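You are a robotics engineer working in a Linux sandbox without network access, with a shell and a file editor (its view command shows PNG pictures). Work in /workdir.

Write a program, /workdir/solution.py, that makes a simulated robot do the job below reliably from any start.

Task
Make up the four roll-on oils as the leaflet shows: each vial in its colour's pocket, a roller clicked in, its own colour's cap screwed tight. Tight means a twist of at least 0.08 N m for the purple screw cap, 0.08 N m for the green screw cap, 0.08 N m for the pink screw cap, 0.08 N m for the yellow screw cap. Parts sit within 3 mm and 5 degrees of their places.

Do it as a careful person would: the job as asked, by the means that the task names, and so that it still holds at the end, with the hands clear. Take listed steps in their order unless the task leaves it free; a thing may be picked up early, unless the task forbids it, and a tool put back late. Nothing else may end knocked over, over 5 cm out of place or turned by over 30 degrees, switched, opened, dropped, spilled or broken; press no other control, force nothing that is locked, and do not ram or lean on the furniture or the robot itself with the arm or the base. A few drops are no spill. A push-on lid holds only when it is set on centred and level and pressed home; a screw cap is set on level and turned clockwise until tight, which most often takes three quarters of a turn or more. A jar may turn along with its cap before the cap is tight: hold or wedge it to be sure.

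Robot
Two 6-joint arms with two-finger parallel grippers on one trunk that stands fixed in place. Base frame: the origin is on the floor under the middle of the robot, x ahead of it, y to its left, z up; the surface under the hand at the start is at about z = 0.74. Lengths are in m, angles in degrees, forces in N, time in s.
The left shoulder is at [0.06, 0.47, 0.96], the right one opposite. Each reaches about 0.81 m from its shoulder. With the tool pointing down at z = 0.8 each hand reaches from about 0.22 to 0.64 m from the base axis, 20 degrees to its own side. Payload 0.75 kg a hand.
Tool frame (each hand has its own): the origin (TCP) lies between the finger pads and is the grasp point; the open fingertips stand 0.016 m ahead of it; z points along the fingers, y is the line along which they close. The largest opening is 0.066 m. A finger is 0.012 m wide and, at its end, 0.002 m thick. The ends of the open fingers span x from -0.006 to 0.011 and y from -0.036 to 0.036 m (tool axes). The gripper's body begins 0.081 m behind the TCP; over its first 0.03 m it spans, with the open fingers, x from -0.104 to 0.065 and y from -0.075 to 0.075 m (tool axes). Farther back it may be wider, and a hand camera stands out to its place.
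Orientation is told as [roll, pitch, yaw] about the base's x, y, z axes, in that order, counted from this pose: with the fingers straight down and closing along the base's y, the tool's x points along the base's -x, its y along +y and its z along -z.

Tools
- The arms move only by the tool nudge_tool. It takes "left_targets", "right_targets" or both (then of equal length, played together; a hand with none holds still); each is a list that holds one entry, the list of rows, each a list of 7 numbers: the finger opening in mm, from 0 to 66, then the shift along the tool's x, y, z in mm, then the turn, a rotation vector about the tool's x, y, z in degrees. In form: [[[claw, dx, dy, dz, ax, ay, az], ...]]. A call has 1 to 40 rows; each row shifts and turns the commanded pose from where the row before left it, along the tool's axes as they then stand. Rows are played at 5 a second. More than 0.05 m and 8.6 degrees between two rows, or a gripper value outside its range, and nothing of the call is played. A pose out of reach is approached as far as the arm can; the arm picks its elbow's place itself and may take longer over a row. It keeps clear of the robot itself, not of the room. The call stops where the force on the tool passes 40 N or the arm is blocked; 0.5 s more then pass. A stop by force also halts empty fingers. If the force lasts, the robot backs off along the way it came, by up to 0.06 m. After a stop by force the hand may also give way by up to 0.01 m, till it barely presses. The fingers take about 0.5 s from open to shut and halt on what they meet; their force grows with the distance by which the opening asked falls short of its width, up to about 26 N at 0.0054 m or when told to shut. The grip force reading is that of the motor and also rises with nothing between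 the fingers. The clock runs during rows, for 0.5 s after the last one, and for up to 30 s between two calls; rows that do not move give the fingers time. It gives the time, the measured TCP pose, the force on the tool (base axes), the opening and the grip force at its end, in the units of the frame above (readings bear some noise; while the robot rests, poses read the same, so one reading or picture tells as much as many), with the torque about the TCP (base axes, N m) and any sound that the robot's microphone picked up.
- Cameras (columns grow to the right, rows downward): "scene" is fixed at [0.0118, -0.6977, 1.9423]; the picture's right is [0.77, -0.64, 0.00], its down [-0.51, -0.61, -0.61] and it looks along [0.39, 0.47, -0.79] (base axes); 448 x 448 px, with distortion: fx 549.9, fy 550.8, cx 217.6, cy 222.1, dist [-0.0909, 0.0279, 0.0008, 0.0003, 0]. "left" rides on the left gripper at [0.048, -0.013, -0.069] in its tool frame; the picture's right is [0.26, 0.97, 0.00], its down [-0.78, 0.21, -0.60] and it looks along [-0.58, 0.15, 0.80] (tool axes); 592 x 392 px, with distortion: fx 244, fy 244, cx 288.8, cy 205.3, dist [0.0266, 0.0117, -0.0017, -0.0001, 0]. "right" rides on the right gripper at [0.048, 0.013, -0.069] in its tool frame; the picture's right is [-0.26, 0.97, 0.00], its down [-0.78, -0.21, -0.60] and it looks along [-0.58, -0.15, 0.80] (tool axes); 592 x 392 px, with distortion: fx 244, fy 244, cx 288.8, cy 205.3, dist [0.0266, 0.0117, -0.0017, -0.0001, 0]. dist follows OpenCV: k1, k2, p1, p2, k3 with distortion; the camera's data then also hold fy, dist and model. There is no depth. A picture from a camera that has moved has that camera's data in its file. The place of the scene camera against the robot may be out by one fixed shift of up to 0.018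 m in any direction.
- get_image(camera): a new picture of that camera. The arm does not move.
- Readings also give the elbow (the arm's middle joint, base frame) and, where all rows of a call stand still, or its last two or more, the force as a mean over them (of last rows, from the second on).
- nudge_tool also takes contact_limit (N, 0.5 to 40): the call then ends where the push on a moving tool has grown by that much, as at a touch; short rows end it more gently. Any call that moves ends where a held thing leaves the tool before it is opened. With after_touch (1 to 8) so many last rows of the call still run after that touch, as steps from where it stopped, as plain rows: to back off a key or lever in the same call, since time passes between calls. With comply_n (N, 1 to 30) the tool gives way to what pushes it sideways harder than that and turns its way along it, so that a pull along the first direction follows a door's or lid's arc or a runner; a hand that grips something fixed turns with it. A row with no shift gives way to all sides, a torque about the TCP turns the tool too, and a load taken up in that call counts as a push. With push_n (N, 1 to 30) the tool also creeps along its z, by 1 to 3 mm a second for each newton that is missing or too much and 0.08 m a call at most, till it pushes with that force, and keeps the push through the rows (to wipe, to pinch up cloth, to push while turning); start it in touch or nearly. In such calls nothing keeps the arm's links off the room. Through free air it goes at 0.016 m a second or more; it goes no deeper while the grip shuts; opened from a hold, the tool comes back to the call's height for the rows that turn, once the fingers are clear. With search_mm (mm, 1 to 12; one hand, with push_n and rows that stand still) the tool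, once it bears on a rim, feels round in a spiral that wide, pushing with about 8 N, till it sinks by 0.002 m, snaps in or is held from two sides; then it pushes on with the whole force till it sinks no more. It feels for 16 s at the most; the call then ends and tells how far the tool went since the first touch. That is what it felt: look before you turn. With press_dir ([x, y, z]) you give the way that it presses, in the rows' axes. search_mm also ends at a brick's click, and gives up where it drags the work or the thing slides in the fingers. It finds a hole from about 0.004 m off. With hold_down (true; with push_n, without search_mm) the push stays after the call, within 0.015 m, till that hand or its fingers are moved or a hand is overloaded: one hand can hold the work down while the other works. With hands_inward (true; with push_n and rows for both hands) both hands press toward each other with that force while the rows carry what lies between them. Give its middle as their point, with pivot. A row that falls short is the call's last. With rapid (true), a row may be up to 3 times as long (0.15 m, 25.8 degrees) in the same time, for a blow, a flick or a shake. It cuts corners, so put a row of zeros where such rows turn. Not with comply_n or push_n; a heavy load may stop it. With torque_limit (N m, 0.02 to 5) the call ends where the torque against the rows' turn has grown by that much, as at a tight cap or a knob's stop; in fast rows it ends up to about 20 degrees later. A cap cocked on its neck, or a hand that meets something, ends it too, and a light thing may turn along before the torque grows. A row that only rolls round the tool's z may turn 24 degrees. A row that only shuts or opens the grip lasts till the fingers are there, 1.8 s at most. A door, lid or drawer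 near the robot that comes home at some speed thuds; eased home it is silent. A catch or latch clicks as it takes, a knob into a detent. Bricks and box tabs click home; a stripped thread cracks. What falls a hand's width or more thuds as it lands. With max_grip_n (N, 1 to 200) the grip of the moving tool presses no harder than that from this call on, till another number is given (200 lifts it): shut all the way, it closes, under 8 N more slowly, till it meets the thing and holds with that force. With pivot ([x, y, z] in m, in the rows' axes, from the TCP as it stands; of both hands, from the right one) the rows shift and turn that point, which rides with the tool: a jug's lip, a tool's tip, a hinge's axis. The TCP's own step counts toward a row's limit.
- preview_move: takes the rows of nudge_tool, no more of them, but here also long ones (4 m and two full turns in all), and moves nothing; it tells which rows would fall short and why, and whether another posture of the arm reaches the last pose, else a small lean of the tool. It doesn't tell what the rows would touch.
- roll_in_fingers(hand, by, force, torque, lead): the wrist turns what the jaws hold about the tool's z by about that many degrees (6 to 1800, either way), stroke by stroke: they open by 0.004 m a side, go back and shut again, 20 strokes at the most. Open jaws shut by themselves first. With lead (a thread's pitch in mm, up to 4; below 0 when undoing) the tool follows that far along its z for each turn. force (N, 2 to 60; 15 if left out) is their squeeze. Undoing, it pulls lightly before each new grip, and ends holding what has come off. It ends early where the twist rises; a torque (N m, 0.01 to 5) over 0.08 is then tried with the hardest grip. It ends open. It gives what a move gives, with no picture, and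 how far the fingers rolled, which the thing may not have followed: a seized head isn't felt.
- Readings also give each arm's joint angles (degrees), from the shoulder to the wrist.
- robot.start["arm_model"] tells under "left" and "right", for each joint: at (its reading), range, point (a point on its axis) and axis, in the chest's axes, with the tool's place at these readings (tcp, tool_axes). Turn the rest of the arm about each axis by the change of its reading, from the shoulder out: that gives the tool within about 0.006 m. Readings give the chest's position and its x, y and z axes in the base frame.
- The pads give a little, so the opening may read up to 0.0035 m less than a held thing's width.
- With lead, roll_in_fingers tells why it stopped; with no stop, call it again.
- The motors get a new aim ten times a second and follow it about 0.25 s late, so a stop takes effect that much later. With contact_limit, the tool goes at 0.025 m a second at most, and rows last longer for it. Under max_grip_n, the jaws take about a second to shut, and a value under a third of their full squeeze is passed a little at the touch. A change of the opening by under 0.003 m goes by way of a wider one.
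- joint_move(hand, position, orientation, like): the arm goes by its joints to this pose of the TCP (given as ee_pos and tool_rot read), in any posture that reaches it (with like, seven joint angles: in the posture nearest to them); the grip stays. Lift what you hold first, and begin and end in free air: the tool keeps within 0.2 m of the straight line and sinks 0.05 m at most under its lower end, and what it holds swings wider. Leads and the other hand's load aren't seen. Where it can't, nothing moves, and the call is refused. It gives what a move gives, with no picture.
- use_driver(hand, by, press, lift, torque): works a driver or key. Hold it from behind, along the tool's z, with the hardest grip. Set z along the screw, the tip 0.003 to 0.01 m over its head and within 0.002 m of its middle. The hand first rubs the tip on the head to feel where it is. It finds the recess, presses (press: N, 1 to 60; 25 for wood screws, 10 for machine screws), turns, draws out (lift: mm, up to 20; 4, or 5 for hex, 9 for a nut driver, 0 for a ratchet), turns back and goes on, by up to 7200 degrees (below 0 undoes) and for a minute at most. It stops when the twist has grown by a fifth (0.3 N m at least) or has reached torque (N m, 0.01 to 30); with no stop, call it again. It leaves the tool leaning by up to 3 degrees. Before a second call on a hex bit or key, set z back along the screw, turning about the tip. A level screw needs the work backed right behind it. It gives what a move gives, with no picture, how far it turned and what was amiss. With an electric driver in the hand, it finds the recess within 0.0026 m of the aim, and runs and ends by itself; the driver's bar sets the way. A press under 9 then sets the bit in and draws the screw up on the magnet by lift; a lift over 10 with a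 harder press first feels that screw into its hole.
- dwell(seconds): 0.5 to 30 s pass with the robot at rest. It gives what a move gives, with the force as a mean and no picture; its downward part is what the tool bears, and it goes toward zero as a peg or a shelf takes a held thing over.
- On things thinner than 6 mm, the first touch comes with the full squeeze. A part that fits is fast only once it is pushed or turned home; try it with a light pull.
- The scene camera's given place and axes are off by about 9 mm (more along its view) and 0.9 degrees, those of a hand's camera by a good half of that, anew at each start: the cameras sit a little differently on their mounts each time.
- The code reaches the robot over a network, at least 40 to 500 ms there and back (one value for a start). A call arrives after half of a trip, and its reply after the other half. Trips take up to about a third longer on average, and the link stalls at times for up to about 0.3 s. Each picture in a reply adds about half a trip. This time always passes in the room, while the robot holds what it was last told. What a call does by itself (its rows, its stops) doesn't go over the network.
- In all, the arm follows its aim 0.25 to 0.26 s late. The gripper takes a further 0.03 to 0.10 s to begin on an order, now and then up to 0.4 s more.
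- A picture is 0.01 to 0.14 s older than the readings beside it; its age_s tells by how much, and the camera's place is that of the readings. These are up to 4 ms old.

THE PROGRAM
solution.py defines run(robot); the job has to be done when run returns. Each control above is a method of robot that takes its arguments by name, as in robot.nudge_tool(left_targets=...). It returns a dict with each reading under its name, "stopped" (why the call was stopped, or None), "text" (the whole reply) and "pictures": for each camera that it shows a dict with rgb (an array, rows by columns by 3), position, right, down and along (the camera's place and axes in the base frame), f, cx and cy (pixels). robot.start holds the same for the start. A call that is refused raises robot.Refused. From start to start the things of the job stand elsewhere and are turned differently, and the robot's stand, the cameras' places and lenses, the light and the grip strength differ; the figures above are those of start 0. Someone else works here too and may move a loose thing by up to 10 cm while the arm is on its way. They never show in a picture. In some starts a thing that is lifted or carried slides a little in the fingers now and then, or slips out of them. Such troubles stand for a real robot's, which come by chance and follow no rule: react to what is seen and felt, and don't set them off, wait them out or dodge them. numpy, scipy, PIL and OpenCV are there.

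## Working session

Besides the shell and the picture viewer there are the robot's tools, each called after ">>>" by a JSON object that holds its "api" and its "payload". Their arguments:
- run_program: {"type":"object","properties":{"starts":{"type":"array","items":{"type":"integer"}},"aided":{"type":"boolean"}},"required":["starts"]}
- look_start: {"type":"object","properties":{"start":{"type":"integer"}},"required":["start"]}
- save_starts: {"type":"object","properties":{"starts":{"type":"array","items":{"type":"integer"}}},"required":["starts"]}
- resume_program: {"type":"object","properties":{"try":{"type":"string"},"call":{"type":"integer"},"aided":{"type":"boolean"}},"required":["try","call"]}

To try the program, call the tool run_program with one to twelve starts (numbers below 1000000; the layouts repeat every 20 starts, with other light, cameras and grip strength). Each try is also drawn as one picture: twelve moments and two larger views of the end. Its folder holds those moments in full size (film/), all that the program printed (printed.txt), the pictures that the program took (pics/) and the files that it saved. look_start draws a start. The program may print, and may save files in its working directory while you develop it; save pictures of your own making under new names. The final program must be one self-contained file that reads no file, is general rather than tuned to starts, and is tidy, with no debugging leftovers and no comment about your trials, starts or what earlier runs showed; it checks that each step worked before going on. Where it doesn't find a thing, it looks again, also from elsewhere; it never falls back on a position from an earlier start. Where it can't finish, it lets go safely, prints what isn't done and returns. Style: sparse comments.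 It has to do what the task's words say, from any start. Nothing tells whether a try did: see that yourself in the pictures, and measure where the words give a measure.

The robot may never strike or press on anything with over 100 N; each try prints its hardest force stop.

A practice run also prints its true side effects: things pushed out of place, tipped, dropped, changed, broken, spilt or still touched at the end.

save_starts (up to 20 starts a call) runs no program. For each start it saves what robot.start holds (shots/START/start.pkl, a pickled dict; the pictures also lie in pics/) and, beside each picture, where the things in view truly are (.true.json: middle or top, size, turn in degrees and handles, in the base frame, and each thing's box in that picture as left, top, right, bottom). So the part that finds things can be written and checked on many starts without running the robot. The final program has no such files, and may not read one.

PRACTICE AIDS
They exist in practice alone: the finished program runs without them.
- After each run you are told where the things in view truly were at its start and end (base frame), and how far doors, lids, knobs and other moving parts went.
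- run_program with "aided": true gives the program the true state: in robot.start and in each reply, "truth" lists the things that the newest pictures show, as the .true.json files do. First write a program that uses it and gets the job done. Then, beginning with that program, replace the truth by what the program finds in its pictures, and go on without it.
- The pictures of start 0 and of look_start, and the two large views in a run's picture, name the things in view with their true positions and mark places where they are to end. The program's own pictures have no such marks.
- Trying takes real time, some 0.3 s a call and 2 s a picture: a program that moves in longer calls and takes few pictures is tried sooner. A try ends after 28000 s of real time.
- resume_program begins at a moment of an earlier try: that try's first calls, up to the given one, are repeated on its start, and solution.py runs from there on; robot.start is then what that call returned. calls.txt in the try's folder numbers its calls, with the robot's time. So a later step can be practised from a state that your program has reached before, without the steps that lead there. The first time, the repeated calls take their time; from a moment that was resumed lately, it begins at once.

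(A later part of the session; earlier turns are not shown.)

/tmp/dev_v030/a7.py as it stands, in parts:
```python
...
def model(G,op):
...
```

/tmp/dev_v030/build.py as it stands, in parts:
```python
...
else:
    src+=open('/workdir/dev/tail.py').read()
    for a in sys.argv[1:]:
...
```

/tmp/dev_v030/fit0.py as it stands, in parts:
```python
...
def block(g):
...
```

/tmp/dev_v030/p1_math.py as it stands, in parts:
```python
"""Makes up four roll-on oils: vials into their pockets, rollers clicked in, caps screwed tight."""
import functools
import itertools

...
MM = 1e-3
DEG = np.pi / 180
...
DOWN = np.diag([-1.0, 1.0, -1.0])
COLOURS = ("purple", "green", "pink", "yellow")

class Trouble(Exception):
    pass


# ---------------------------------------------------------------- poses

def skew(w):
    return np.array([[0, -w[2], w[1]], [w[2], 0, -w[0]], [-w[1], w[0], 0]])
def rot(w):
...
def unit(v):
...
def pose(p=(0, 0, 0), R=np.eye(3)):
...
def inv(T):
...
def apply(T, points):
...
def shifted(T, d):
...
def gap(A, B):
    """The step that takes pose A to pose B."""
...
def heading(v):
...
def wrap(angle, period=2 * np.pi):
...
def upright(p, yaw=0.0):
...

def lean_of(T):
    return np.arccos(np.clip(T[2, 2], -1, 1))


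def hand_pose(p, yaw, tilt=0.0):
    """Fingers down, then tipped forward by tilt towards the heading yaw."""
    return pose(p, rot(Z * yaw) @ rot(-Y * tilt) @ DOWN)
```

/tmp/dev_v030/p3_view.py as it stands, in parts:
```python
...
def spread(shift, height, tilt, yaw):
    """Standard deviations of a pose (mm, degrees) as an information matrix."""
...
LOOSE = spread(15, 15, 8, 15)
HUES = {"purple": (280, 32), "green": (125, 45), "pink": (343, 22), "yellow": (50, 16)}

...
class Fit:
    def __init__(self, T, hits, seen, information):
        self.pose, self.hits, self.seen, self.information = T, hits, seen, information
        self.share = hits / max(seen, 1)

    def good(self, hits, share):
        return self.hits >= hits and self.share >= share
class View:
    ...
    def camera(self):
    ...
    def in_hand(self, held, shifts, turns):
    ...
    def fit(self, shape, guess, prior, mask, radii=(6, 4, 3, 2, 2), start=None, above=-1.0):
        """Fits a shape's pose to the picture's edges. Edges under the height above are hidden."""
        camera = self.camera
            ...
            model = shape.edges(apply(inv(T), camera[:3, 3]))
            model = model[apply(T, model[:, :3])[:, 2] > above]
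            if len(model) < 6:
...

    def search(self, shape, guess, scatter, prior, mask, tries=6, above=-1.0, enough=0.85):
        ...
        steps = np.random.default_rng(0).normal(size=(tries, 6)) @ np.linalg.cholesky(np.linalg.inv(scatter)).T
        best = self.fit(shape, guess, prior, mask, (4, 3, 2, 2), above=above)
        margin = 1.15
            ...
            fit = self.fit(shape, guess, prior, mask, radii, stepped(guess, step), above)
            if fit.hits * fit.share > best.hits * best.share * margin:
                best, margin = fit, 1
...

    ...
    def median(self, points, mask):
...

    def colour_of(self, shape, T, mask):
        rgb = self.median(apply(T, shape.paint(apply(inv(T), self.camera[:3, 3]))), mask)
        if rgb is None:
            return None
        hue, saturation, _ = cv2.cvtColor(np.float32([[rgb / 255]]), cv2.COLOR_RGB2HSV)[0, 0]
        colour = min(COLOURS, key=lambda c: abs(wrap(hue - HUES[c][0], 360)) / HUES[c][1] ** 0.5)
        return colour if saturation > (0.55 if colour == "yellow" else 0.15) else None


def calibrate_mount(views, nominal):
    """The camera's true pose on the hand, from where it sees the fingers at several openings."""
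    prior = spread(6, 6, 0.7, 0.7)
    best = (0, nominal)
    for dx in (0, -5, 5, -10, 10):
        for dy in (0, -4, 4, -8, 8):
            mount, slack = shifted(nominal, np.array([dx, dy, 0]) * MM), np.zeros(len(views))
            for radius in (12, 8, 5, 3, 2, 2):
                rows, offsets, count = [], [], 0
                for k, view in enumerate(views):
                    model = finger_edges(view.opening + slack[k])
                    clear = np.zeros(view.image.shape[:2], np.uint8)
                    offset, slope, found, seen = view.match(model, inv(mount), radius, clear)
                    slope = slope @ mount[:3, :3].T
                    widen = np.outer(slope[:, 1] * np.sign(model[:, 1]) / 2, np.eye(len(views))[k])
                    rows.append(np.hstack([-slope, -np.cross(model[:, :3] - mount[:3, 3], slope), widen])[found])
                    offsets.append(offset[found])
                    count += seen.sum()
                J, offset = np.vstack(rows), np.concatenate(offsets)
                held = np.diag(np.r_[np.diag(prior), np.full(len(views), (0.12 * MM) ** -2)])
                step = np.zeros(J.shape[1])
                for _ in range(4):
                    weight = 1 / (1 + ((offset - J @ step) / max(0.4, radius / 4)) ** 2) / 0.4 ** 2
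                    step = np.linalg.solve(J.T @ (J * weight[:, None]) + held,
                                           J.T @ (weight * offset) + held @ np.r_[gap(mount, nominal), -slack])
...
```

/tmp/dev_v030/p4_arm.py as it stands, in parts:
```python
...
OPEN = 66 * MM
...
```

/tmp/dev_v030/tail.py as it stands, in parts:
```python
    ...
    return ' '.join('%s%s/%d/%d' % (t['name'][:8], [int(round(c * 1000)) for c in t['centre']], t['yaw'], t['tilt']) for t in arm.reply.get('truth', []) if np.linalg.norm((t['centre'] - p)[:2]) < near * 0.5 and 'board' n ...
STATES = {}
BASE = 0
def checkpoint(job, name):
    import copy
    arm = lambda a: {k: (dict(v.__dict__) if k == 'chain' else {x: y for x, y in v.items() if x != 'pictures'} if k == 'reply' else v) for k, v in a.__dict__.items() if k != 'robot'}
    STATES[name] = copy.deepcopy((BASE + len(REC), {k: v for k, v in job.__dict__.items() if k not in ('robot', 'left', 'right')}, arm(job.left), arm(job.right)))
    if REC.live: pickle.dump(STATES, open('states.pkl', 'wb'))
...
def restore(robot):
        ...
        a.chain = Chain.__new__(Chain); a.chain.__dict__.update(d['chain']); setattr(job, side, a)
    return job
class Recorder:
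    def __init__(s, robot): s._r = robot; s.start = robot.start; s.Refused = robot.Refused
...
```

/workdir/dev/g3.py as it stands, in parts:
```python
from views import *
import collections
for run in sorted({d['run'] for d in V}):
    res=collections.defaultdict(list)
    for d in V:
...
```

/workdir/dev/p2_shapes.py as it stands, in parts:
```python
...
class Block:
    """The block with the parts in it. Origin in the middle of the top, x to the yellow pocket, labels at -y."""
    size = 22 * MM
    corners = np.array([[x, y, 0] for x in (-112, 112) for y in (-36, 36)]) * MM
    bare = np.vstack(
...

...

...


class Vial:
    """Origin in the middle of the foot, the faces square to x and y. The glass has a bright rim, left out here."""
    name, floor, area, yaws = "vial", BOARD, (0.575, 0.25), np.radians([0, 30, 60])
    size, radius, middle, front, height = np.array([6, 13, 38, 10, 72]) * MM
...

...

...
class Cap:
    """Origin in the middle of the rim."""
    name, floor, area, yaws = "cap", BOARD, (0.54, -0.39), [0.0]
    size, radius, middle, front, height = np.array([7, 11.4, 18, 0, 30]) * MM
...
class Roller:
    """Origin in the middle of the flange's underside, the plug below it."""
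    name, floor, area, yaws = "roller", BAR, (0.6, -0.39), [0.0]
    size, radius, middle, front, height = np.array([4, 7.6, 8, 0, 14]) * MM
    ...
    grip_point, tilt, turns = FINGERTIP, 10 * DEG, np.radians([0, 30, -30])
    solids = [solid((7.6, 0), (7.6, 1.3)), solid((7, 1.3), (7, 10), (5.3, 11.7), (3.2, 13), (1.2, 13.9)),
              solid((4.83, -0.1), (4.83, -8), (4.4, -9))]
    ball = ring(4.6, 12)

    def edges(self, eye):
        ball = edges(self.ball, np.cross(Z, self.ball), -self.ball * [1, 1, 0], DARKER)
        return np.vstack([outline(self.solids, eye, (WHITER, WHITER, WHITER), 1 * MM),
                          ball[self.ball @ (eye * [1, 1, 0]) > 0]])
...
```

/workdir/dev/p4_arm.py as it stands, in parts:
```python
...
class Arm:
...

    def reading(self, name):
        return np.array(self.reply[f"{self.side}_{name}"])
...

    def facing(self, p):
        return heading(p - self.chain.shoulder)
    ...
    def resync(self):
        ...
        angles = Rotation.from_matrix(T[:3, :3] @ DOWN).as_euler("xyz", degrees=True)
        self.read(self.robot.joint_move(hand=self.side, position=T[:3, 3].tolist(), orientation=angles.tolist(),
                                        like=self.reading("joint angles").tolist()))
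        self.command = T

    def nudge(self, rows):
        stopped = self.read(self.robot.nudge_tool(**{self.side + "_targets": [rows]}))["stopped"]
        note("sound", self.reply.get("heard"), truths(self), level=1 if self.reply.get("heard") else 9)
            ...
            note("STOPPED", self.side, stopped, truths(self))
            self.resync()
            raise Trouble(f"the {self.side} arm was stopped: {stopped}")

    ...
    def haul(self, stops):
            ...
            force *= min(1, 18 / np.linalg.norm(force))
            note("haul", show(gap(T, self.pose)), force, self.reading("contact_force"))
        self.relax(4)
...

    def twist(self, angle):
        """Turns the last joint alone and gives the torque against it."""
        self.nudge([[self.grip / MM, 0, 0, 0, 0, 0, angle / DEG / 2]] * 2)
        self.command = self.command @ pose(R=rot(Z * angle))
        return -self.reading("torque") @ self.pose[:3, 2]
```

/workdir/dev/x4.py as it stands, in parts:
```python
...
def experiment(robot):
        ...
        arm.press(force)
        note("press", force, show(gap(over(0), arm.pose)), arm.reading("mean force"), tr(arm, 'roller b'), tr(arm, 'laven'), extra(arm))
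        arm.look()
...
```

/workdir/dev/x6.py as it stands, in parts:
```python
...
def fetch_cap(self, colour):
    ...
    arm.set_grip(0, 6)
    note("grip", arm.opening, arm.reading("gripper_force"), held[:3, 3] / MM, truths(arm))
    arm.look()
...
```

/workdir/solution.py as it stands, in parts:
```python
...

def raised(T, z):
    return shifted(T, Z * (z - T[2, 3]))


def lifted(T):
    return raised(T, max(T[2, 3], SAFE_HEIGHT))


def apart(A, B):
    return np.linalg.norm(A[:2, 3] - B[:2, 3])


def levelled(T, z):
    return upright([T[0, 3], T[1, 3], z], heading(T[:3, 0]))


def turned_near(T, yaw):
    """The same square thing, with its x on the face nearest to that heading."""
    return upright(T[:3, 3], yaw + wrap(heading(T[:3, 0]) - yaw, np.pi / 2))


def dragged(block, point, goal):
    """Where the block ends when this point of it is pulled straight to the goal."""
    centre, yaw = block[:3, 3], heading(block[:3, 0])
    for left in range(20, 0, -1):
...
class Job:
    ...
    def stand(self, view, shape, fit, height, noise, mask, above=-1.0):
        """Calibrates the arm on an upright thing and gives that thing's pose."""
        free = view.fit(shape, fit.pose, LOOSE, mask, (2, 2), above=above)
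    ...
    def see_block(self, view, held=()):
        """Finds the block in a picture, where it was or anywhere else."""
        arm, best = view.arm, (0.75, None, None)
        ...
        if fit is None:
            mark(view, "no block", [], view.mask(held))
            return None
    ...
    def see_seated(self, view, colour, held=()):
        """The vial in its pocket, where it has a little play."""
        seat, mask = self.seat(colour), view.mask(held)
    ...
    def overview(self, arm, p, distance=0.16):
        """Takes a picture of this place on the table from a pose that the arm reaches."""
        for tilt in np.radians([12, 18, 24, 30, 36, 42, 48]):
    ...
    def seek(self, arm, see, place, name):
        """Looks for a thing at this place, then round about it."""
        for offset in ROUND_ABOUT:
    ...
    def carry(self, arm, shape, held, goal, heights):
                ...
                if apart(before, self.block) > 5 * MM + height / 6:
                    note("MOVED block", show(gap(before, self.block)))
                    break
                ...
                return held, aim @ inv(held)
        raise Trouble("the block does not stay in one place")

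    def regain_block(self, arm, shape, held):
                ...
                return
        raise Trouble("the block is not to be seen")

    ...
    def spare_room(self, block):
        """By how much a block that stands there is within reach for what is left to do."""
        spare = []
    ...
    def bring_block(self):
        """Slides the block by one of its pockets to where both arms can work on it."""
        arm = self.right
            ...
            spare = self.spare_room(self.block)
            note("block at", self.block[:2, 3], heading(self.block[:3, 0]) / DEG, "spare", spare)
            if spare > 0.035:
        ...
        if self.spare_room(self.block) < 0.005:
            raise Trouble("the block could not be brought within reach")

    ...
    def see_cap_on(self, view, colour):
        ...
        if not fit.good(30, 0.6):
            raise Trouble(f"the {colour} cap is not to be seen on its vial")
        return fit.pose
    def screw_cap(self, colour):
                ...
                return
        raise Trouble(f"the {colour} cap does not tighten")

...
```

View /workdir/my/a.png

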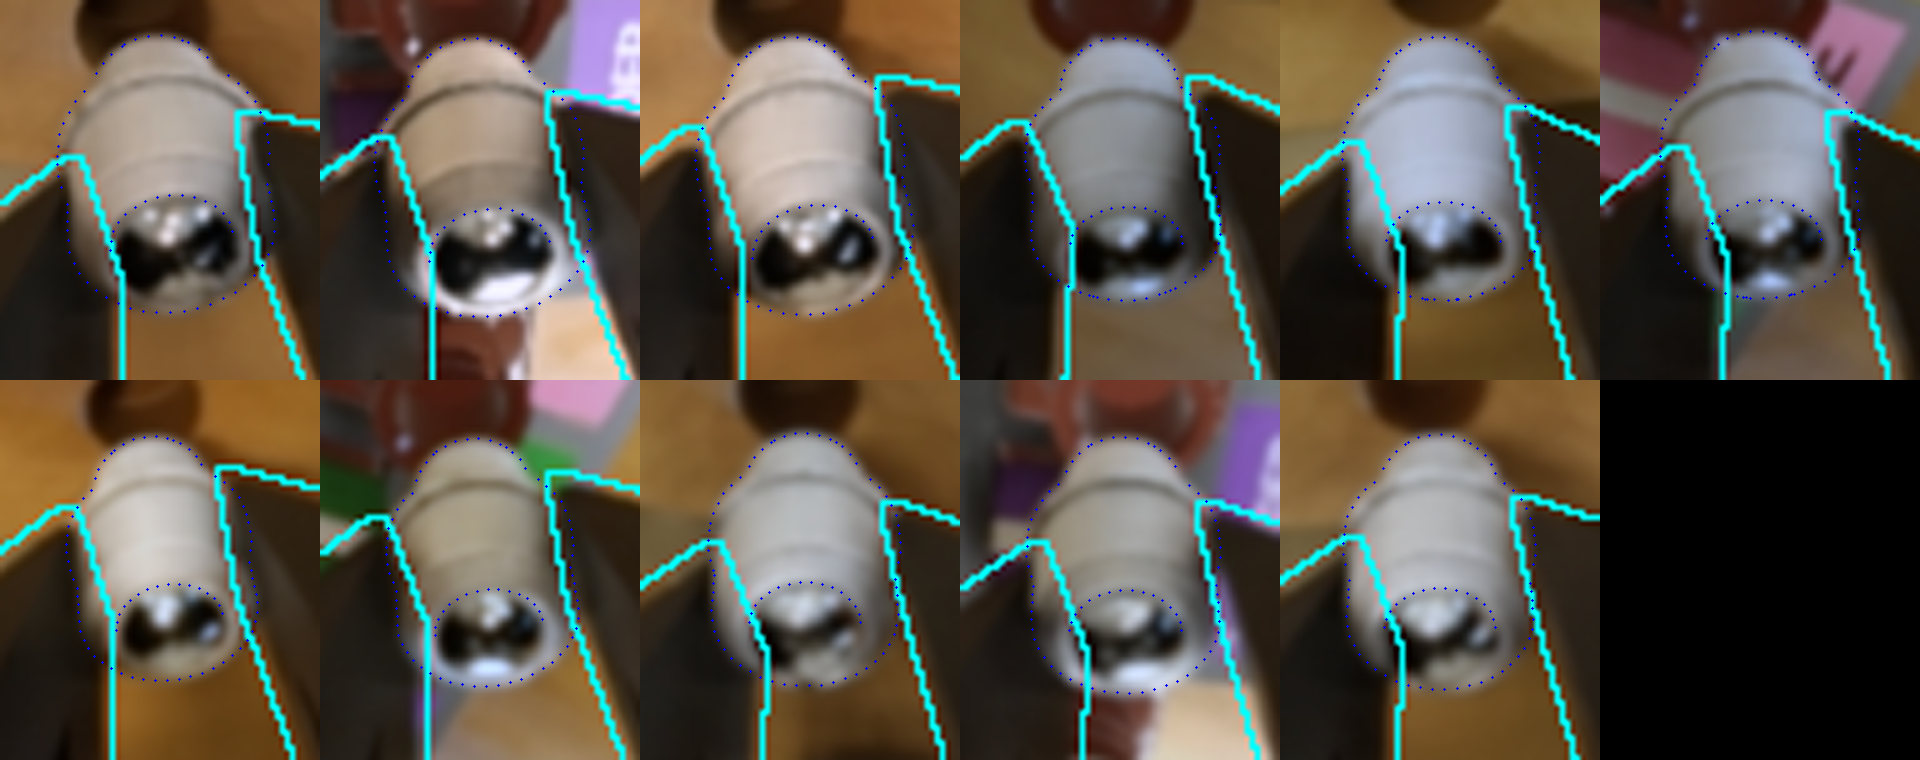

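```bash
cd /workdir && python3 - <<'E'
s=open('dev/p2_shapes.py').read()
s=s.replace('''    solids = [solid((7.6, 0), (7.6, 1.3)), solid((7, 1.3), (7, 10), (5.3, 11.7), (3.2, 13), (1.2, 13.9)),
              solid((4.83, -0.1), (4.83, -8), (4.4, -9))]
    ball = ring(4.6, 12)''','''    solids = [solid((7.7, 0), (7.7, 1.3)), solid((7.05, 1.3), (7.05, 9.7), (5.3, 11.4), (3.2, 13), (1.2, 13.9)),
              solid((5, -0.5), (5, -7.8), (4.5, -8.8))]
    ball = ring(4.2, 10.8)''').replace("(WHITER, WHITER, WHITER), 1 * MM","(WHITER, WHITER, ANY), 1 * MM")
s=s.replace('name, floor, area, yaws = "vial", BOARD, (0.575, 0.25), np.radians([0, 30, 60])','name, floor, area, symmetry = "vial", BOARD, (0.575, 0.25), 90 * DEG')
s=s.replace('name, floor, area, yaws = "cap", BOARD, (0.54, -0.39), [0.0]','name, floor, area, symmetry = "cap", BOARD, (0.54, -0.39), 1e-9')
s=s.replace('name, floor, area, yaws = "roller", BAR, (0.6, -0.39), [0.0]','name, floor, area, symmetry = "roller", BAR, (0.6, -0.39), 1e-9')
s=s.replace("    size = 22 * MM\n","    area, size = (0.57, -0.07), 22 * MM\n")
open('dev/p2_shapes.py','w').write(s)

s=open('dev/p3_view.py').read()
s=s.replace('HUES = {"purple": (280, 32), "green": (125, 45), "pink": (343, 22), "yellow": (50, 16)}','HUES = {"purple": (283, 38), "green": (125, 45), "pink": (337, 30), "yellow": (50, 16)}')
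s=s.replace('''        self.share = hits / max(seen, 1)
''','''        self.share = hits / max(seen, 1)
        self.score = hits * self.share
''').replace("if fit.hits * fit.share > best.hits * best.share * margin:","if fit.score > best.score * margin:")
a=s.index("    def colour_of("); b=s.index("def calibrate_mount")
s=s[:a]+'''    def colour_of(self, shape, T, mask):
        paint, backdrop = (apply(T, points) for points in shape.swatches(apply(inv(T), self.camera[:3, 3])))
        rgb, light = self.median(paint, mask), self.median(backdrop, mask | self.mask([(shape, T)] * (shape is CAP)))
        if rgb is None or light is None:
            return None
        hue, saturation, _ = cv2.cvtColor(np.float32([[rgb / 255]]), cv2.COLOR_RGB2HSV)[0, 0]
        colour = min(COLOURS, key=lambda c: abs(wrap(hue - HUES[c][0], 360)) / HUES[c][1] ** 0.5)
        red, _, blue = (rgb + 1) / (light + 1)
        note("   colour", shape.name, colour, hue, saturation, red * red / blue)
        if colour in ("pink", "purple"):
            colour = "pink" if red * red > 0.6 * blue else "purple"
        return colour if saturation > (0.55 if colour == "yellow" else 0.12) else None

    def sightings(self, shape, colour, height, mask, known=None):
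        """Fits of upright parts of this shape and colour, beginning where one was seen before."""
        groups = [] if known is None else [[raised(known, height)]]
        for p in self.spots(colour, height + shape.middle, shape.radius, mask, 8 if shape is ROLLER else 4):
            p = p + unit((p - self.camera[:3, 3]) * [1, 1, 0]) * shape.front
            groups.append([upright(np.r_[p[:2], height], yaw) for yaw in np.arange(0, shape.symmetry, 31 * DEG)])
        free = 1 + 0.2 * shape.symmetry / DEG
        for guesses in groups:
            p = guesses[0][:3, 3]
            scatter, prior = self.arm.prior(self, p, 3, 1, 0.5, free / 4), self.arm.prior(self, p, 12, 3, 0.5, free)
            for guess in guesses:
                fit = self.search(shape, guess, scatter, prior, mask, 3, height - MM / 4 + (shape is not ROLLER) * -1)
                note("   part", shape.name, colour, p * 1000, fit.hits, fit.seen, show(gap(guess, fit.pose)))
                if fit.good(28, 0.72):
                    if shape is ROLLER or self.colour_of(shape, fit.pose, mask) == colour:
                        yield fit
                    break


'''+s[b:]
# edges hidden under a height of the shape's own frame
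s=s.replace("height - MM / 4 + (shape is not ROLLER) * -1)","above=0)")
s=s.replace('''Edges under the height above are hidden."""''','''Its edges under the height above are hidden."""''')
s=s.replace("model = model[apply(T, model[:, :3])[:, 2] > above]","model = model[model[:, 2] > above - 1e-6]")
open('dev/p3_view.py','w').write(s)

s=open('dev/p1_math.py').read()
s=s.replace('''def lean_of(T):
    return np.arccos(np.clip(T[2, 2], -1, 1))


def hand_pose(p, yaw, tilt=0.0):
    """Fingers down, then tipped forward by tilt towards the heading yaw."""
    return pose(p, rot(Z * yaw) @ rot(-Y * tilt) @ DOWN)
''','''def raised(T, z):
    return shifted(T, Z * (z - T[2, 3]))


def levelled(T, z):
    return upright([T[0, 3], T[1, 3], z], heading(T[:3, 0]))


def backed(T, distance):
    return T @ pose(-Z * distance)


def apart(A, B):
    return np.linalg.norm(A[:2, 3] - B[:2, 3])


def lean_of(T):
    return np.arccos(min(abs(T[2, 2]), 1))


def hand_pose(p, yaw, tilt=0.0, point=np.zeros(3)):
    """Fingers down, then tipped forward by tilt towards the heading yaw, with this point of the tool at p."""
    return pose(p, rot(Z * yaw) @ rot(-Y * tilt) @ DOWN) @ pose(-point)
''').replace("import functools\n","import collections\nimport functools\n")
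open('dev/p1_math.py','w').write(s)

s=open('dev/p4_arm.py').read()
s=s.replace('''    def reading(self, name):''','''    def call(self, control, **arguments):
        try:
            return self.read(getattr(self.robot, control)(**arguments))
        except self.robot.Refused as refusal:
            raise Trouble(f"the {self.side} arm refused a move: {refusal}") from None

    def reading(self, name):''')
s=s.replace('''        self.read(self.robot.joint_move(hand=self.side, position=T[:3, 3].tolist(), orientation=angles.tolist(),
                                        like=self.reading("joint angles").tolist()))
        self.command = T
''','''        self.command = T
        self.call("joint_move", hand=self.side, position=T[:3, 3].tolist(), orientation=angles.tolist(),
                  like=self.reading("joint angles").tolist())
''')
s=s.replace('''self.read(self.robot.nudge_tool(**{self.side + "_targets": [rows]}))["stopped"]''','''self.call("nudge_tool", **{self.side + "_targets": [rows]})["stopped"]''')
s=s.replace('''            self.resync()
            raise Trouble(f"the {self.side} arm was stopped''','''            raise Trouble(f"the {self.side} arm was stopped''')
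s=s.replace('''    def facing(self, p):''','''    def reaching(self, p, yaw, tilt, point):
        """The hand's pose with this point of the tool at p, tipped further if that is far away."""
        for tilt in np.arange(tilt, 46 * DEG, 3 * DEG):
            T = hand_pose(p, yaw, tilt, point)
            if min(self.spare_reach(T), self.spare_reach(backed(T, 0.05))) > 0.015:
                return T
        return None

    def facing(self, p):''')
a=s.index("    def twist(")
s=s[:a]+'''    def twist(self, angle):
        """Turns the hand along a cap's thread and gives the torque against it."""
        feed = PITCH * angle / (2 * np.pi)
        self.nudge([[self.grip / MM, 0, 0, feed / MM / 2, 0, 0, angle / DEG / 2]] * 2)
        self.command = self.command @ pose(Z * feed, rot(Z * angle))
        return -self.reading("torque") @ self.pose[:3, 2]
'''
open('dev/p4_arm.py','w').write(s)
E
cat > dev/p5_job.py <<'E'


# ---------------------------------------------------------------- the job

SAFE_HEIGHT = 0.895
STROKE, TORQUE = 260 * DEG, 0.16
PATIENCE = 10
ROUND_ABOUT = [(0, 0), (-0.05, 0.1), (-0.05, -0.1), (-0.16, 0), (0.05, 0), (-0.2, 0.14), (-0.2, -0.14)]
RESTS = {"left": hand_pose([0.38, 0.33, 0.95], -20 * DEG), "right": hand_pose([0.38, -0.36, 0.95], 15 * DEG)}


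def lifted(T):
    return raised(T, max(T[2, 3], SAFE_HEIGHT))


def turned_near(shape, T, yaw):
    """The same upright part, with its x as near to that heading as its symmetry allows."""
    return upright(T[:3, 3], yaw + wrap(heading(T[:3, 0]) - yaw, shape.symmetry))


def clearance(grasp, shape, others):
    """How far the open hand stays from these other parts on its way to a grasp."""
    points = np.vstack([apply(backed(grasp, back), hand_points(shape.opening)) for back in (0, 0.015, 0.03, 0.05)])
    gaps = [np.maximum(np.linalg.norm(points[:, :2] - T[:2, 3], axis=1) - 1.15 * shape.radius,
                       points[:, 2] - T[2, 3] - shape.height).min() for T in others]
    return min(gaps, default=1)


def dragged(block, point, goal):
    """Where the block ends when this point of it is pulled straight to the goal."""
    centre, yaw = block[:3, 3], heading(block[:3, 0])
    for left in range(20, 0, -1):
        lever = rot(Z * yaw) @ point
        pull = (goal - centre - lever) * [1, 1, 0] / left
        slide = (0.1 ** 2 * pull + lever * (lever @ pull)) / (0.1 ** 2 + lever @ lever)
        centre, yaw = centre + slide, yaw + (lever[0] * slide[1] - lever[1] * slide[0]) / 0.1 ** 2
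    return upright(centre, yaw)


class Load:
    """A part in the fingers: how it sits there now, and how and where it was taken."""

    def __init__(self, arm, shape, part):
        self.shape, self.joints = shape, arm.joints
        self.held = self.taken = inv(arm.pose) @ part
        self.settled = False


class Job:
    def __init__(self, robot):
        self.left, self.right = Arm(robot, "left"), Arm(robot, "right")
        self.block = self.load = self.working = None
        self.awake, self.brought = set(), False
        self.vials, self.rollers, self.tight, self.caps = set(), set(), set(), {}

    # ------------------------------------------------------------ seeing

    def wake(self, arm):
        self.rest(arm)
        best = (0, arm.mount)
        for shift in (0, 0.05, -0.05):
            arm.move(shifted(RESTS[arm.side], X * shift))
            views = []
            for opening in (42 * MM, OPEN):
                arm.set_grip(opening)
                views.append(arm.look())
            best = max(best, calibrate_mount(views, arm.given_mount), key=lambda found: found[0])
            if best[0] > 0.8:
                break
        note("mount", arm.side, best[0], show(gap(arm.given_mount, best[1])))
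        arm.mount = best[1]
        self.awake.add(arm.side)

    def rest(self, arm):
        arm.move(lifted(arm.pose), RESTS[arm.side])

    def seat(self, colour):
        return self.block @ pose(POCKETS[colour] - Z * POCKET_DEPTH)

    def fitted_parts(self):
        """The parts in the block, each with its place there."""
        parts = ([(VIAL, c, 0) for c in self.vials] + [(CAP, c, height) for c, height in self.caps.items()]
                 + [(ROLLER, c, VIAL_HEIGHT) for c in self.rollers - set(self.caps)])
        return [(shape, POCKETS[c] + Z * (height - POCKET_DEPTH)) for shape, c, height in parts]

    def mask(self, view, fitted=False):
        covers = [(shape, self.block @ pose(p)) for shape, p in self.fitted_parts()] if fitted else []
        return view.mask(covers + ([(self.load.shape, view.tool @ self.load.held)] if self.load else []))

    def stand(self, view, shape, fit, height, noise, mask):
        """Calibrates the arm on an upright thing and gives that thing's pose."""
        T = view.arm.calibrate(view, view.fit(shape, fit.pose, LOOSE, mask, (2, 2)), height, noise)
        return levelled(view.fit(shape, levelled(T, height), noise, mask, (2, 2), T).pose, height)

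    def block_guesses(self, view, mask):
        """Poses of the block that suit the colours of its labels, or of the vials in it."""
        guesses = []
        for height, offset in ((BLOCK_TOP, LABEL), (BLOCK_TOP + 18 * MM, np.zeros(3))):
            spots = {c: view.spots(c, height, 12 * MM, mask) for c in COLOURS}
            for first, second in itertools.combinations(COLOURS, 2):
                span = np.linalg.norm(POCKETS[second] - POCKETS[first])
                for a, b in itertools.product(spots[first], spots[second]):
                    if abs(np.linalg.norm(b - a) - span) < 0.012 + 0.1 * span:
                        T = upright((a + b) / 2, heading(b - a)) @ pose(-(POCKETS[first] + POCKETS[second]) / 2 - offset)
                        misses = [min([np.linalg.norm(p - apply(T, POCKETS[c] + offset)) for p in spots[c]] + [0.02])
                                  for c in COLOURS]
                        guesses.append((sum(misses), levelled(T, BLOCK_TOP)))
            if not self.vials:
                break
        return [T for _, T in sorted(guesses, key=lambda guess: guess[0])[:5]]

    def see_block(self, view):
        """Finds the block in a picture, where it was or anywhere else."""
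        arm, mask, best = view.arm, self.mask(view), None

        def shape(T):
            return Block(self.fitted_parts(), apply(inv(T), view.camera[:3, 3]))

        def guesses():
            if self.block is not None:
                yield self.block, 36
            yield from ((guess, 60) for guess in self.block_guesses(view, mask))

        for guess, hits in guesses():
            scatter, prior = (arm.prior(view, guess[:3, 3], k * 4, 1, 0.5, k * 2) for k in (1, 4))
            fit = view.search(shape(guess), guess, scatter, prior, mask)
            note("  block", hits, fit.hits, fit.seen, show(gap(guess, fit.pose)))
            if fit.good(hits, 0.68) and (best is None or fit.score > best.score):
                best = fit
            if best is not None and best.share > 0.78:
                break
        if best is None:
            mark(view, "no block", [], mask)
            return None
        self.block = self.stand(view, shape(best.pose), best, BLOCK_TOP, spread(20, 0.3, 0.1, 20), mask)
        mark(view, "block", [(shape(self.block), self.block)], mask)
        grey = view.median(apply(self.block, np.linspace([-0.1, 0.028, 0], [0.1, 0.028, 0], 40)), self.mask(view, True))
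        if grey is not None and not self.load and 30 < grey.min() and grey.max() < 235:
            arm.white = (arm.white * grey.mean() / grey).astype(np.float32)
        return self.block

    def see_again(self, view, shape, colour, known, height):
        mask = self.mask(view, True)
        fit = next(view.sightings(shape, colour, height, mask, known), None)
        mark(view, shape.name + " " + colour, [(shape, fit.pose)] if fit else [], mask)
        if fit is None:
            raise Trouble(f"the {colour} {shape.name} is no longer where it was")
        if shape is ROLLER:
            T = view.fit(shape, levelled(fit.pose, height), spread(10, 0.7, 0.3, 1), mask, (2, 2), fit.pose, 0).pose
        else:
            T = self.stand(view, shape, fit, height, spread(20, 1.5, 0.7, 20 if shape is VIAL else 1), mask)
        return turned_near(shape, levelled(T, height), heading(known[:3, 0]))

    def see_held(self, view, above=-1.0):
        """Follows how the load sits in the fingers, where it may have slid."""
        load, shape, mask = self.load, self.load.shape, view.mask()
        if view.opening < shape.width - 10 * MM:
            raise Trouble(f"the {shape.name} has slipped out of the fingers")
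        T, play = view.tool @ load.held, 0.4 if load.settled or shape is not VIAL else 2
        prior = view.in_hand(load.held, [play] * 3, [2 * play] * 3)
        best = still = view.fit(shape, T, prior, mask, (2, 2) if load.settled else (4, 3, 2, 2), above=above)
        for drop in np.arange(0, min(shape.height - 2 * MM, 32 * MM), shape.size / 2) if still.share < 0.78 else ():
            guess = shifted(T, -Z * drop)
            prior = view.in_hand(inv(view.tool) @ guess, (2, 0.7, 2), (1.5, 6, 1.5))
            fit = view.fit(shape, guess, prior, mask, (8, 6, 4, 3, 2, 2), above=above + max(above, 0) * 0)
            if fit.good(25, 0.58) and fit.score > max(best.score, 1.5 * still.score):
                best = fit
        note("  held", still.hits, still.seen, "" if best is still else "SLID %d %d" % (best.hits, best.seen), show(gap(load.held, inv(view.tool) @ best.pose)), view.opening, truths(view.arm))
        mark(view, "held", [(shape, best.pose)], mask)
        if best.share < (0.25 if shape is ROLLER else 0.45):
            raise Trouble(f"the {shape.name} does not sit in the fingers as it should")
        load.held, load.settled = inv(view.tool) @ best.pose, True
        return best.pose

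    def see_vial_in(self, view, colour, play):
        """The vial in its pocket, where it has a little play."""
        seat, mask = self.seat(colour), self.mask(view)
        fit = view.fit(VIAL, seat, spread(play, play, play, 2 * play), mask, (4, 3, 2, 2), above=POCKET_DEPTH + MM)
        note("  seated", colour, fit.hits, fit.seen, show(gap(seat, fit.pose)))
        mark(view, "seated", [(VIAL, fit.pose)], mask)
        return fit

    def see_cap_on(self, view, colour):
        if self.see_block(view) is None:
            raise Trouble("the block is not to be seen")
        guess, mask = shifted(self.seat(colour), Z * self.caps[colour]), view.mask()
        fit = view.search(CAP, guess, spread(1, 3, 1, 1), spread(1.5, 5, 2, 1), mask)
        note("  cap on", fit.hits, fit.seen, show(gap(self.seat(colour), fit.pose))[:5], truths(view.arm))
        mark(view, "cap on", [(CAP, fit.pose)], mask)
        if not fit.good(30, 0.6):
            return None
        self.caps[colour] = fit.pose[2, 3] - self.seat(colour)[2, 3]
        return fit.pose

    def overview(self, arm, p):
        """Takes a picture of this place on the table from a pose that the arm reaches."""
        for tilt in np.radians([12, 18, 24, 30, 36, 42, 48]):
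            T = backed(hand_pose(p, arm.facing(p), tilt), 0.16)
            T = lifted(shifted(T, T[:3, 0] * 0.015))
            if arm.spare_reach(T) > 0.02:
                break
        while arm.spare_reach(T) < 0.01:
            T = shifted(T, 0.01 * unit((arm.chain.shoulder - p) * [1, 1, 0]))
        arm.move(lifted(arm.pose), T)
        return arm.look()

    def seek(self, arm, see, place, name):
        """Looks for a thing at this place, then round about it."""
        for offset in ROUND_ABOUT:
            p = np.r_[np.add(place, offset), BLOCK_TOP]
            found = see(self.overview(arm, p)) if p[0] > 0.27 else None
            if found is not None:
                return found
        raise Missing(f"no {name} is to be seen")

    def find_block(self, arm):
        self.seek(arm, self.see_block, Block.area if self.block is None else self.block[:2, 3], "block")

    # ------------------------------------------------------------ fetching and carrying

    def grasp(self, arm, shape, part):
        return arm.reaching(apply(part, Z * shape.grip_height), heading(part[:3, 0]), shape.tilt, shape.grip_point)

    def choose(self, view, shape, colours):
        """Of the parts in these colours, the one that the hand has room for and that is nearest."""
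        arm, mask, parts, options = view.arm, self.mask(view, True), [], []
        for colour in sorted(colours):
            fits = itertools.islice(view.sightings(shape, colour, shape.floor, mask), 4 if shape is ROLLER else 1)
            parts += [(colour, levelled(fit.pose, shape.floor)) for fit in fits]
        mark(view, "choose", [(shape, T) for _, T in parts], mask)
        for (colour, T), turn in itertools.product(parts, shape.turns):
            part = turned_near(shape, T, arm.facing(T[:3, 3]) + turn)
            grasp = self.grasp(arm, shape, part)
            if grasp is not None:
                room = clearance(grasp, shape, [other for _, other in parts if apart(other, T) > shape.radius])
                effort = np.linalg.norm(T[:3, 3] - arm.chain.shoulder) + 0.2 * abs(turn)
                options.append((min(room, 5 * MM) - 0.005 * effort, colour, part))
        note("choose", shape.name, [(c, round(1000 * r, 1)) for r, c, T in sorted(options, key=lambda o: -o[0])[:5]], len(parts))
        return max(options, key=lambda option: option[0])[1:] if options else None

    def fetch(self, arm, shape, colours):
        """Goes up to a part in stages, looking at each as it may be moved, and lifts it. Gives its colour."""
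        arm.grip = shape.opening
        colour, part = self.seek(arm, lambda view: self.choose(view, shape, colours), shape.area, shape.name)
        far, height = 0.045 + shape.height / 3, shape.floor
        for back in (far, far / 2, 0, 0):
            T = self.grasp(arm, shape, part)
            if T is None:
                raise Trouble(f"the {colour} {shape.name} is out of reach")
            if back == far:
                arm.move(lifted(arm.pose), lifted(backed(T, back)), backed(T, back))
            elif back:
                arm.move(backed(T, back), pace=15 * MM)
            elif shape is ROLLER:
                arm.settle(backed(T, 0.008), pace=5 * MM)
                arm.move(shifted(T, -Z * 3.5 * MM), pace=3 * MM, learn=False)
                arm.relax()
                height = apply(arm.pose, finger_corners(arm.opening, 1)[0])[2]
            else:
                arm.settle(T, pace=6 * MM, within=1.2 * MM)
            before, part = part, self.see_again(arm.look(), shape, colour, part, height)
            note("  near", back, show(gap(before, part)))
            if apart(before, part) > 5 * MM + back / 6:
                raise Trouble(f"the {colour} {shape.name} has been moved")
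            if not back and apart(before, part) < 2 * MM:
                break
        load = Load(arm, shape, part)
        load.held[1, 3] -= apply(load.held, Z * shape.grip_height)[1]
        arm.set_grip(0, 6)
        note("grip", arm.opening, arm.reading("gripper_force"), show(gap(DOWN4, load.held)), truths(arm))
        if not -4 * MM < arm.opening - shape.width < 2 * MM:
            raise Trouble(f"the fingers have not closed on the {colour} {shape.name}")
        self.load = load
        arm.move(shifted(arm.pose, Z * 0.02), pace=6 * MM)
        self.see_held(arm.look())
        if shape is not ROLLER and np.linalg.norm(load.held[:3, 3] - load.taken[:3, 3]) > 7 * MM:
            raise Trouble(f"the {colour} {shape.name} has slid in the fingers")
        return colour

    def carry(self, arm, goal, heights):
        """Brings the load to just over its goal, looking at both on the way down. Gives the hand's pose for the goal."""
        load = self.load
        for _ in range(4):
            if self.spare_room(self.block) < 0:
                raise Trouble("the block is out of reach")
            ahead = 0.03 - 0.14 * np.tan(lean_of(load.held))
            T = goal(None) @ pose([ahead, 0, heights[0]]) @ inv(load.held)
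            arm.move(lifted(arm.pose), lifted(T), T, pace=25 * MM)
            for height in heights:
                if height != heights[0]:
                    arm.move(shifted(T, Z * height), pace=8 * MM)
                view, before = arm.look(), self.block
                self.see_held(view)
                if self.see_block(view) is None:
                    self.find_block(arm)
                    break
                T = goal(view) @ inv(load.held)
                note("over", height, show(gap(shifted(T, Z * height), arm.pose)), truths(arm))
                if apart(before, self.block) > 5 * MM + height / 6:
                    note("MOVED block", show(gap(before, self.block)))
                    break
            else:
                arm.settle(shifted(T, Z * height), pace=5 * MM, within=1 * MM, ready=True)
                return T
        raise Trouble("the block does not stay in one place")

    def release(self, arm):
        arm.relax()
        arm.set_grip(arm.opening + 14 * MM)
        self.load = None

    def put_back(self, arm):
        load = self.load
        if load and arm.opening > load.shape.width - 10 * MM:
            T = arm.true_pose(load.joints) @ load.taken @ inv(load.held)
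            if apart(arm.pose, T) > 0.03:
                arm.move(lifted(arm.pose), lifted(T), shifted(T, Z * 0.03), pace=20 * MM)
            arm.settle(shifted(T, Z * (11 if load.shape is ROLLER else 4) * MM), pace=5 * MM)
            arm.move(shifted(T, -Z * MM), pace=3 * MM, learn=False)

    def withdraw(self, arm):
        if arm.grip == 0 and arm.opening > 3 * MM:
            self.release(arm)
        self.load = None
        arm.move(backed(arm.pose, 0.04), lifted(backed(arm.pose, 0.04)), pace=15 * MM, learn=False)

    # ------------------------------------------------------------ the block

    def spare_room(self, block):
        """By how much a block that stands there is within reach for what is left to do."""
        spare = [1]
        for colour, pocket in POCKETS.items():
            p = apply(block, pocket)
            if colour not in self.vials:
                spare.append(self.left.spare_reach(hand_pose(p + Z * 0.06, heading(block[:3, 1]), VIAL.tilt)))
            if colour not in self.tight:
                spare.append(self.right.spare_reach(hand_pose(p + Z * 0.09, 0)))
        return min(spare)

    def poking(self, p):
        return self.right.reaching(p, self.right.facing(p), 4 * DEG, FINGERTIP)

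    def plan_drag(self):
        options = []
        for colour in [c for c in COLOURS if c not in self.vials]:
            if self.poking(apply(self.block, POCKETS[colour])) is not None:
                for x, y in itertools.product(np.arange(0.24, 0.5, 0.01), np.arange(-0.2, 0.05, 0.01)):
                    goal = np.array([x, y, BLOCK_TOP])
                    end = dragged(self.block, POCKETS[colour], goal)
                    if apply(end, Block.corners)[:, 0].min() > 0.212:
                        options.append((self.spare_room(end), colour, goal))
        return max(options, key=lambda option: option[0], default=(-1, None, None))

    def bring_block(self, arm):
        """Slides the block by one of its pockets to where both arms can work on it."""
        for _ in range(5):
            spare = self.spare_room(self.block)
            note("block at", self.block[:2, 3], heading(self.block[:3, 0]) / DEG, "spare", spare)
            if spare > 0.035:
                break
            better, colour, goal = self.plan_drag()
            note("drag", better, colour, goal)
            if better < spare + 0.01:
                break
            start = apply(self.block, POCKETS[colour])
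            arm.grip = OPEN
            arm.move(lifted(arm.pose), lifted(backed(self.poking(start), 0.05)), backed(self.poking(start), 0.05))
            if self.see_block(arm.look()) is None:
                self.find_block(arm)
                continue
            before, start = start, apply(self.block, POCKETS[colour])
            if np.linalg.norm(start - before) > 0.02 or self.poking(start - Z * 12 * MM) is None:
                continue
            arm.set_grip(0)
            arm.settle(backed(self.poking(start), 0.008), pace=10 * MM, within=1.5 * MM)
            start, goal = start - Z * 12 * MM, goal - Z * 12 * MM
            arm.move(self.poking(start), pace=5 * MM, learn=False)
            ahead = goal + unit(goal - start) * 8 * MM
            stops = np.linspace(start, ahead, int(np.linalg.norm(goal - start) / 0.04) + 2)[1:]
            arm.haul([self.poking(p) for p in [*stops, ahead]])
            self.block = dragged(self.block, POCKETS[colour], apply(arm.pose, FINGERTIP))
            arm.move(backed(arm.pose, 0.05), pace=10 * MM, learn=False)
            arm.set_grip(OPEN)
            self.find_block(arm)
        if self.spare_room(self.block) < 0.005:
            raise Missing("the block could not be brought within reach")
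        self.brought = True

    # ------------------------------------------------------------ vials, rollers and caps

    def put_vial(self, arm):
        colour = self.fetch(arm, VIAL, set(COLOURS) - self.vials)

        def mouth(view):
            return self.block @ pose(POCKETS[colour], rot(Z * np.pi / 2))

        for _ in range(3):
            T = self.carry(arm, mouth, (0.06, 0.025, 0.005))
            arm.move(shifted(T, -Z * (POCKET_DEPTH + MM)), pace=3 * MM, learn=False)
            note("in", show(gap(shifted(T, -Z * POCKET_DEPTH), arm.pose)), arm.reading("contact_force"), truths(arm))
            arm.relax()
            if self.see_held(arm.look(), POCKET_DEPTH + MM)[2, 3] < BLOCK_TOP - 9 * MM:
                break
            note("RETRY vial")
        else:
            raise Trouble(f"the {colour} vial does not go into its pocket")
        self.release(arm)
        self.vials.add(colour)
        arm.move(backed(arm.pose, 0.06), pace=10 * MM)
        view = arm.look()
        if self.see_block(view) is None or self.see_vial_in(view, colour, 1).share < 0.55:
            self.vials.remove(colour)
            raise Trouble(f"the {colour} vial does not stand in its pocket")

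    def neck(self, colour, view):
        p = apply(self.seat(colour) if view is None else self.see_vial_in(view, colour, 0.4).pose, Z * VIAL_HEIGHT)
        return upright(p, self.right.facing(p))

    def put_roller(self, arm):
        colour = min(self.vials - self.rollers, key=COLOURS.index)
        self.fetch(arm, ROLLER, ["white"])
        for _ in range(4):
            T = self.carry(arm, functools.partial(self.neck, colour), (0.045, 0.022, 0.013))
            arm.sounds = ""
            arm.move(shifted(T, Z * 2 * MM), pace=2 * MM, learn=False)
            note("in", show(gap(T, arm.pose)), arm.reading("contact_force"), truths(arm))
            for force in (8, 14, 20, 26):
                if "snap" not in arm.sounds and arm.pose[2, 3] < T[2, 3] + 6.5 * MM:
                    arm.press(force)
                    note("press", force, show(gap(T, arm.pose)), arm.reading("mean force"), truths(arm))
            if "snap" in arm.sounds:
                break
            note("RETRY roller")
        else:
            raise Trouble(f"the roller does not click into the {colour} vial")
        self.rollers.add(colour)
        self.release(arm)
        arm.move(shifted(arm.pose, Z * 0.025), pace=8 * MM, learn=False)

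    def put_cap(self, arm):
        colour = self.fetch(arm, CAP, self.rollers - set(self.caps))
        for _ in range(3):
            T = self.carry(arm, functools.partial(self.neck, colour), (0.045, 0.028, 0.017))
            arm.move(shifted(T, -Z * 6 * MM), pace=3 * MM, learn=False)
            note("on", show(gap(T, arm.pose)), arm.reading("contact_force"), truths(arm))
            if arm.pose[2, 3] < T[2, 3] + 3 * MM:
                break
            note("RETRY cap")
        else:
            raise Trouble(f"the {colour} cap does not go over the roller")
        self.release(arm)
        self.caps[colour] = CAP_LOOSE

    def round_cap(self, arm, cap, turn):
        return hand_pose(apply(cap, Z * CAP.grip_height), arm.facing(cap[:3, 3]) + turn)

    def grip_cap(self, arm, colour, turn):
        """Takes hold of a cap on its vial, with the wrist wound by this angle."""
        cap = shifted(self.seat(colour), Z * self.caps[colour])
        arm.grip = CAP.opening
        arm.move(self.round_cap(arm, cap, 0), self.round_cap(arm, cap, turn), pace=36 * MM, learn=False)
        cap = self.see_cap_on(arm.look(), colour)
        if cap is None:
            raise Trouble(f"the {colour} cap is not between the fingers")
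        arm.settle(self.round_cap(arm, cap, turn), pace=5 * MM, within=0.7 * MM)
        arm.set_grip(0, 5)
        if not -4 * MM < arm.opening - CAP.width < 2 * MM:
            raise Trouble(f"the fingers have not closed on the {colour} cap")
        if self.caps[colour] > CAP_LOOSE + 2 * MM:
            arm.move(shifted(arm.pose, Z * (CAP_LOOSE - self.caps[colour] - MM)), pace=2 * MM, learn=False)
            self.caps[colour] = CAP_LOOSE

    def stroke(self, arm, colour):
        """Turns a cap clockwise as far as the wrist goes, slowly near the end. Tells whether it has gone stiff."""
        self.grip_cap(arm, colour, STROKE / 2)
        slack = (self.caps[colour] - CAP_TIGHT) / PITCH * 2 * np.pi - 150 * DEG
        turned, torques = 0, [0, 0]
        while turned < STROKE and np.mean(torques[-2:]) < TORQUE:
            step = (4 if torques[-1] > TORQUE / 2 else 44 if turned + 60 * DEG < slack else 9) * DEG
            torques.append(arm.twist(step))
            turned += step
        note("stroke", turned / DEG, np.array(torques), arm.opening, truths(arm))
        self.caps[colour] -= PITCH * turned / (2 * np.pi)
        self.release(arm)
        return np.mean(torques[-2:]) >= TORQUE

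    def screw_cap(self, arm):
        colour = min(set(self.caps) - self.tight)
        T = self.round_cap(arm, shifted(self.seat(colour), Z * self.caps[colour]), 0)
        if np.linalg.norm(T[:3, 3] - arm.pose[:3, 3]) > 0.02:
            arm.grip = CAP.opening
            arm.move(lifted(arm.pose), lifted(T), shifted(T, Z * 0.035))
            if self.see_cap_on(arm.look(), colour) is None:
                del self.caps[colour]
                raise Trouble(f"the {colour} cap is not on its vial")
        for _ in range(7):
            if self.stroke(arm, colour):
                arm.move(hand_pose(arm.pose[:3, 3] + Z * 0.02, arm.facing(T[:3, 3])), learn=False)
                if self.see_cap_on(arm.look(), colour) is None:
                    raise Trouble(f"the {colour} cap is not to be seen")
                if self.caps[colour] < CAP_TIGHT + 1.8 * MM:
                    self.tight.add(colour)
                    return
                note("RETRY cocked")
                self.grip_cap(arm, colour, -STROKE / 2)
                for _ in range(6):
                    arm.twist(-STROKE / 6)
                self.release(arm)
        raise Trouble(f"the {colour} cap does not tighten")

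    # ------------------------------------------------------------ the whole

    def steps(self):
        """The steps that still have work to do, in their order."""
        reachable = self.block is not None and self.spare_room(self.block) > 0
        steps = ((self.left, self.wake, "left" not in self.awake),
                 (self.right, self.wake, "right" not in self.awake),
                 (self.right, self.bring_block, not (self.brought and reachable)),
                 (self.left, self.put_vial, reachable and set(COLOURS) - self.vials),
                 (self.right, self.put_roller, reachable and self.vials - self.rollers),
                 (self.right, self.screw_cap, reachable and set(self.caps) - self.tight),
                 (self.right, self.put_cap, reachable and self.rollers - set(self.caps)))
        return [(arm, step) for arm, step, work in steps if work]

    def carefully(self, arm, *steps):
        for step in steps:
            try:
                arm.resync()
                step(arm)
            except Trouble as trouble:
                print(trouble)
                note("TROUBLE2", trouble)

    def do(self):
        troubles = collections.Counter()
        while steps := [(arm, step) for arm, step in self.steps() if troubles[step.__name__] < PATIENCE]:
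            arm, step = steps[0]
            note("checkpoint", checkpoint(self, "%s%d" % (step.__name__, BASE + len(REC))))
            if self.working not in (None, arm):
                self.carefully(self.working, self.rest)
                self.working = None
            try:
                arm.resync()
                if self.working is None and step != self.wake:
                    self.working = arm
                    self.find_block(arm)
                step(arm)
            except Trouble as trouble:
                print(trouble)
                note("TROUBLE", step.__name__, trouble, truths(arm))
                troubles[step.__name__] += 4 if isinstance(trouble, Missing) else 1
                self.carefully(arm, self.put_back, self.withdraw)
        if self.working:
            self.carefully(self.working, self.rest)
        for colour in COLOURS:
            for done, what in ((self.vials, "vial is not in its pocket"), (self.rollers, "vial has no roller"),
                               (self.tight, "cap is not screwed tight")):
                if colour not in done:
                    print(f"not done: the {colour} {what}")


def run(robot):
    Job(robot).do()
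E
python3 - <<'E'
s=open('/workdir/dev/p5_job.py').read()
s=s.replace("above=above + max(above, 0) * 0)","above=above)")
s=s.replace("""                    self.working = arm
                    self.find_block(arm)
""","""                    self.working = arm
                    self.find_block(arm)
                elif step == self.bring_block:
                    self.find_block(arm)
""")
open('/workdir/dev/p5_job.py','w').write(s)
s=open('/workdir/dev/p1_math.py').read()
s=s.replace("""class Trouble(Exception):
    pass
""","""class Trouble(Exception):
    \"\"\"A step has not worked and may be tried again.\"\"\"


class Missing(Trouble):
    \"\"\"A thing is nowhere to be seen or reached.\"\"\"
""")
open('/workdir/dev/p1_math.py','w').write(s)
s=open('/workdir/dev/tail.py').read()
s=s.replace("STATES = {}\n","STATES = {}\nDOWN4 = pose(R=DOWN)\n")
s=s.replace("if k not in ('robot', 'left', 'right')}","if k not in ('robot', 'left', 'right', 'working')} | {'working': job.working and job.working.side}")
s=s.replace("    return job\n","    job.working = job.working and getattr(job, job.working)\n    return job\n")
open('/workdir/dev/tail.py','w').write(s)
E
python3 dev/build.py
```

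```text
1439 lines
```

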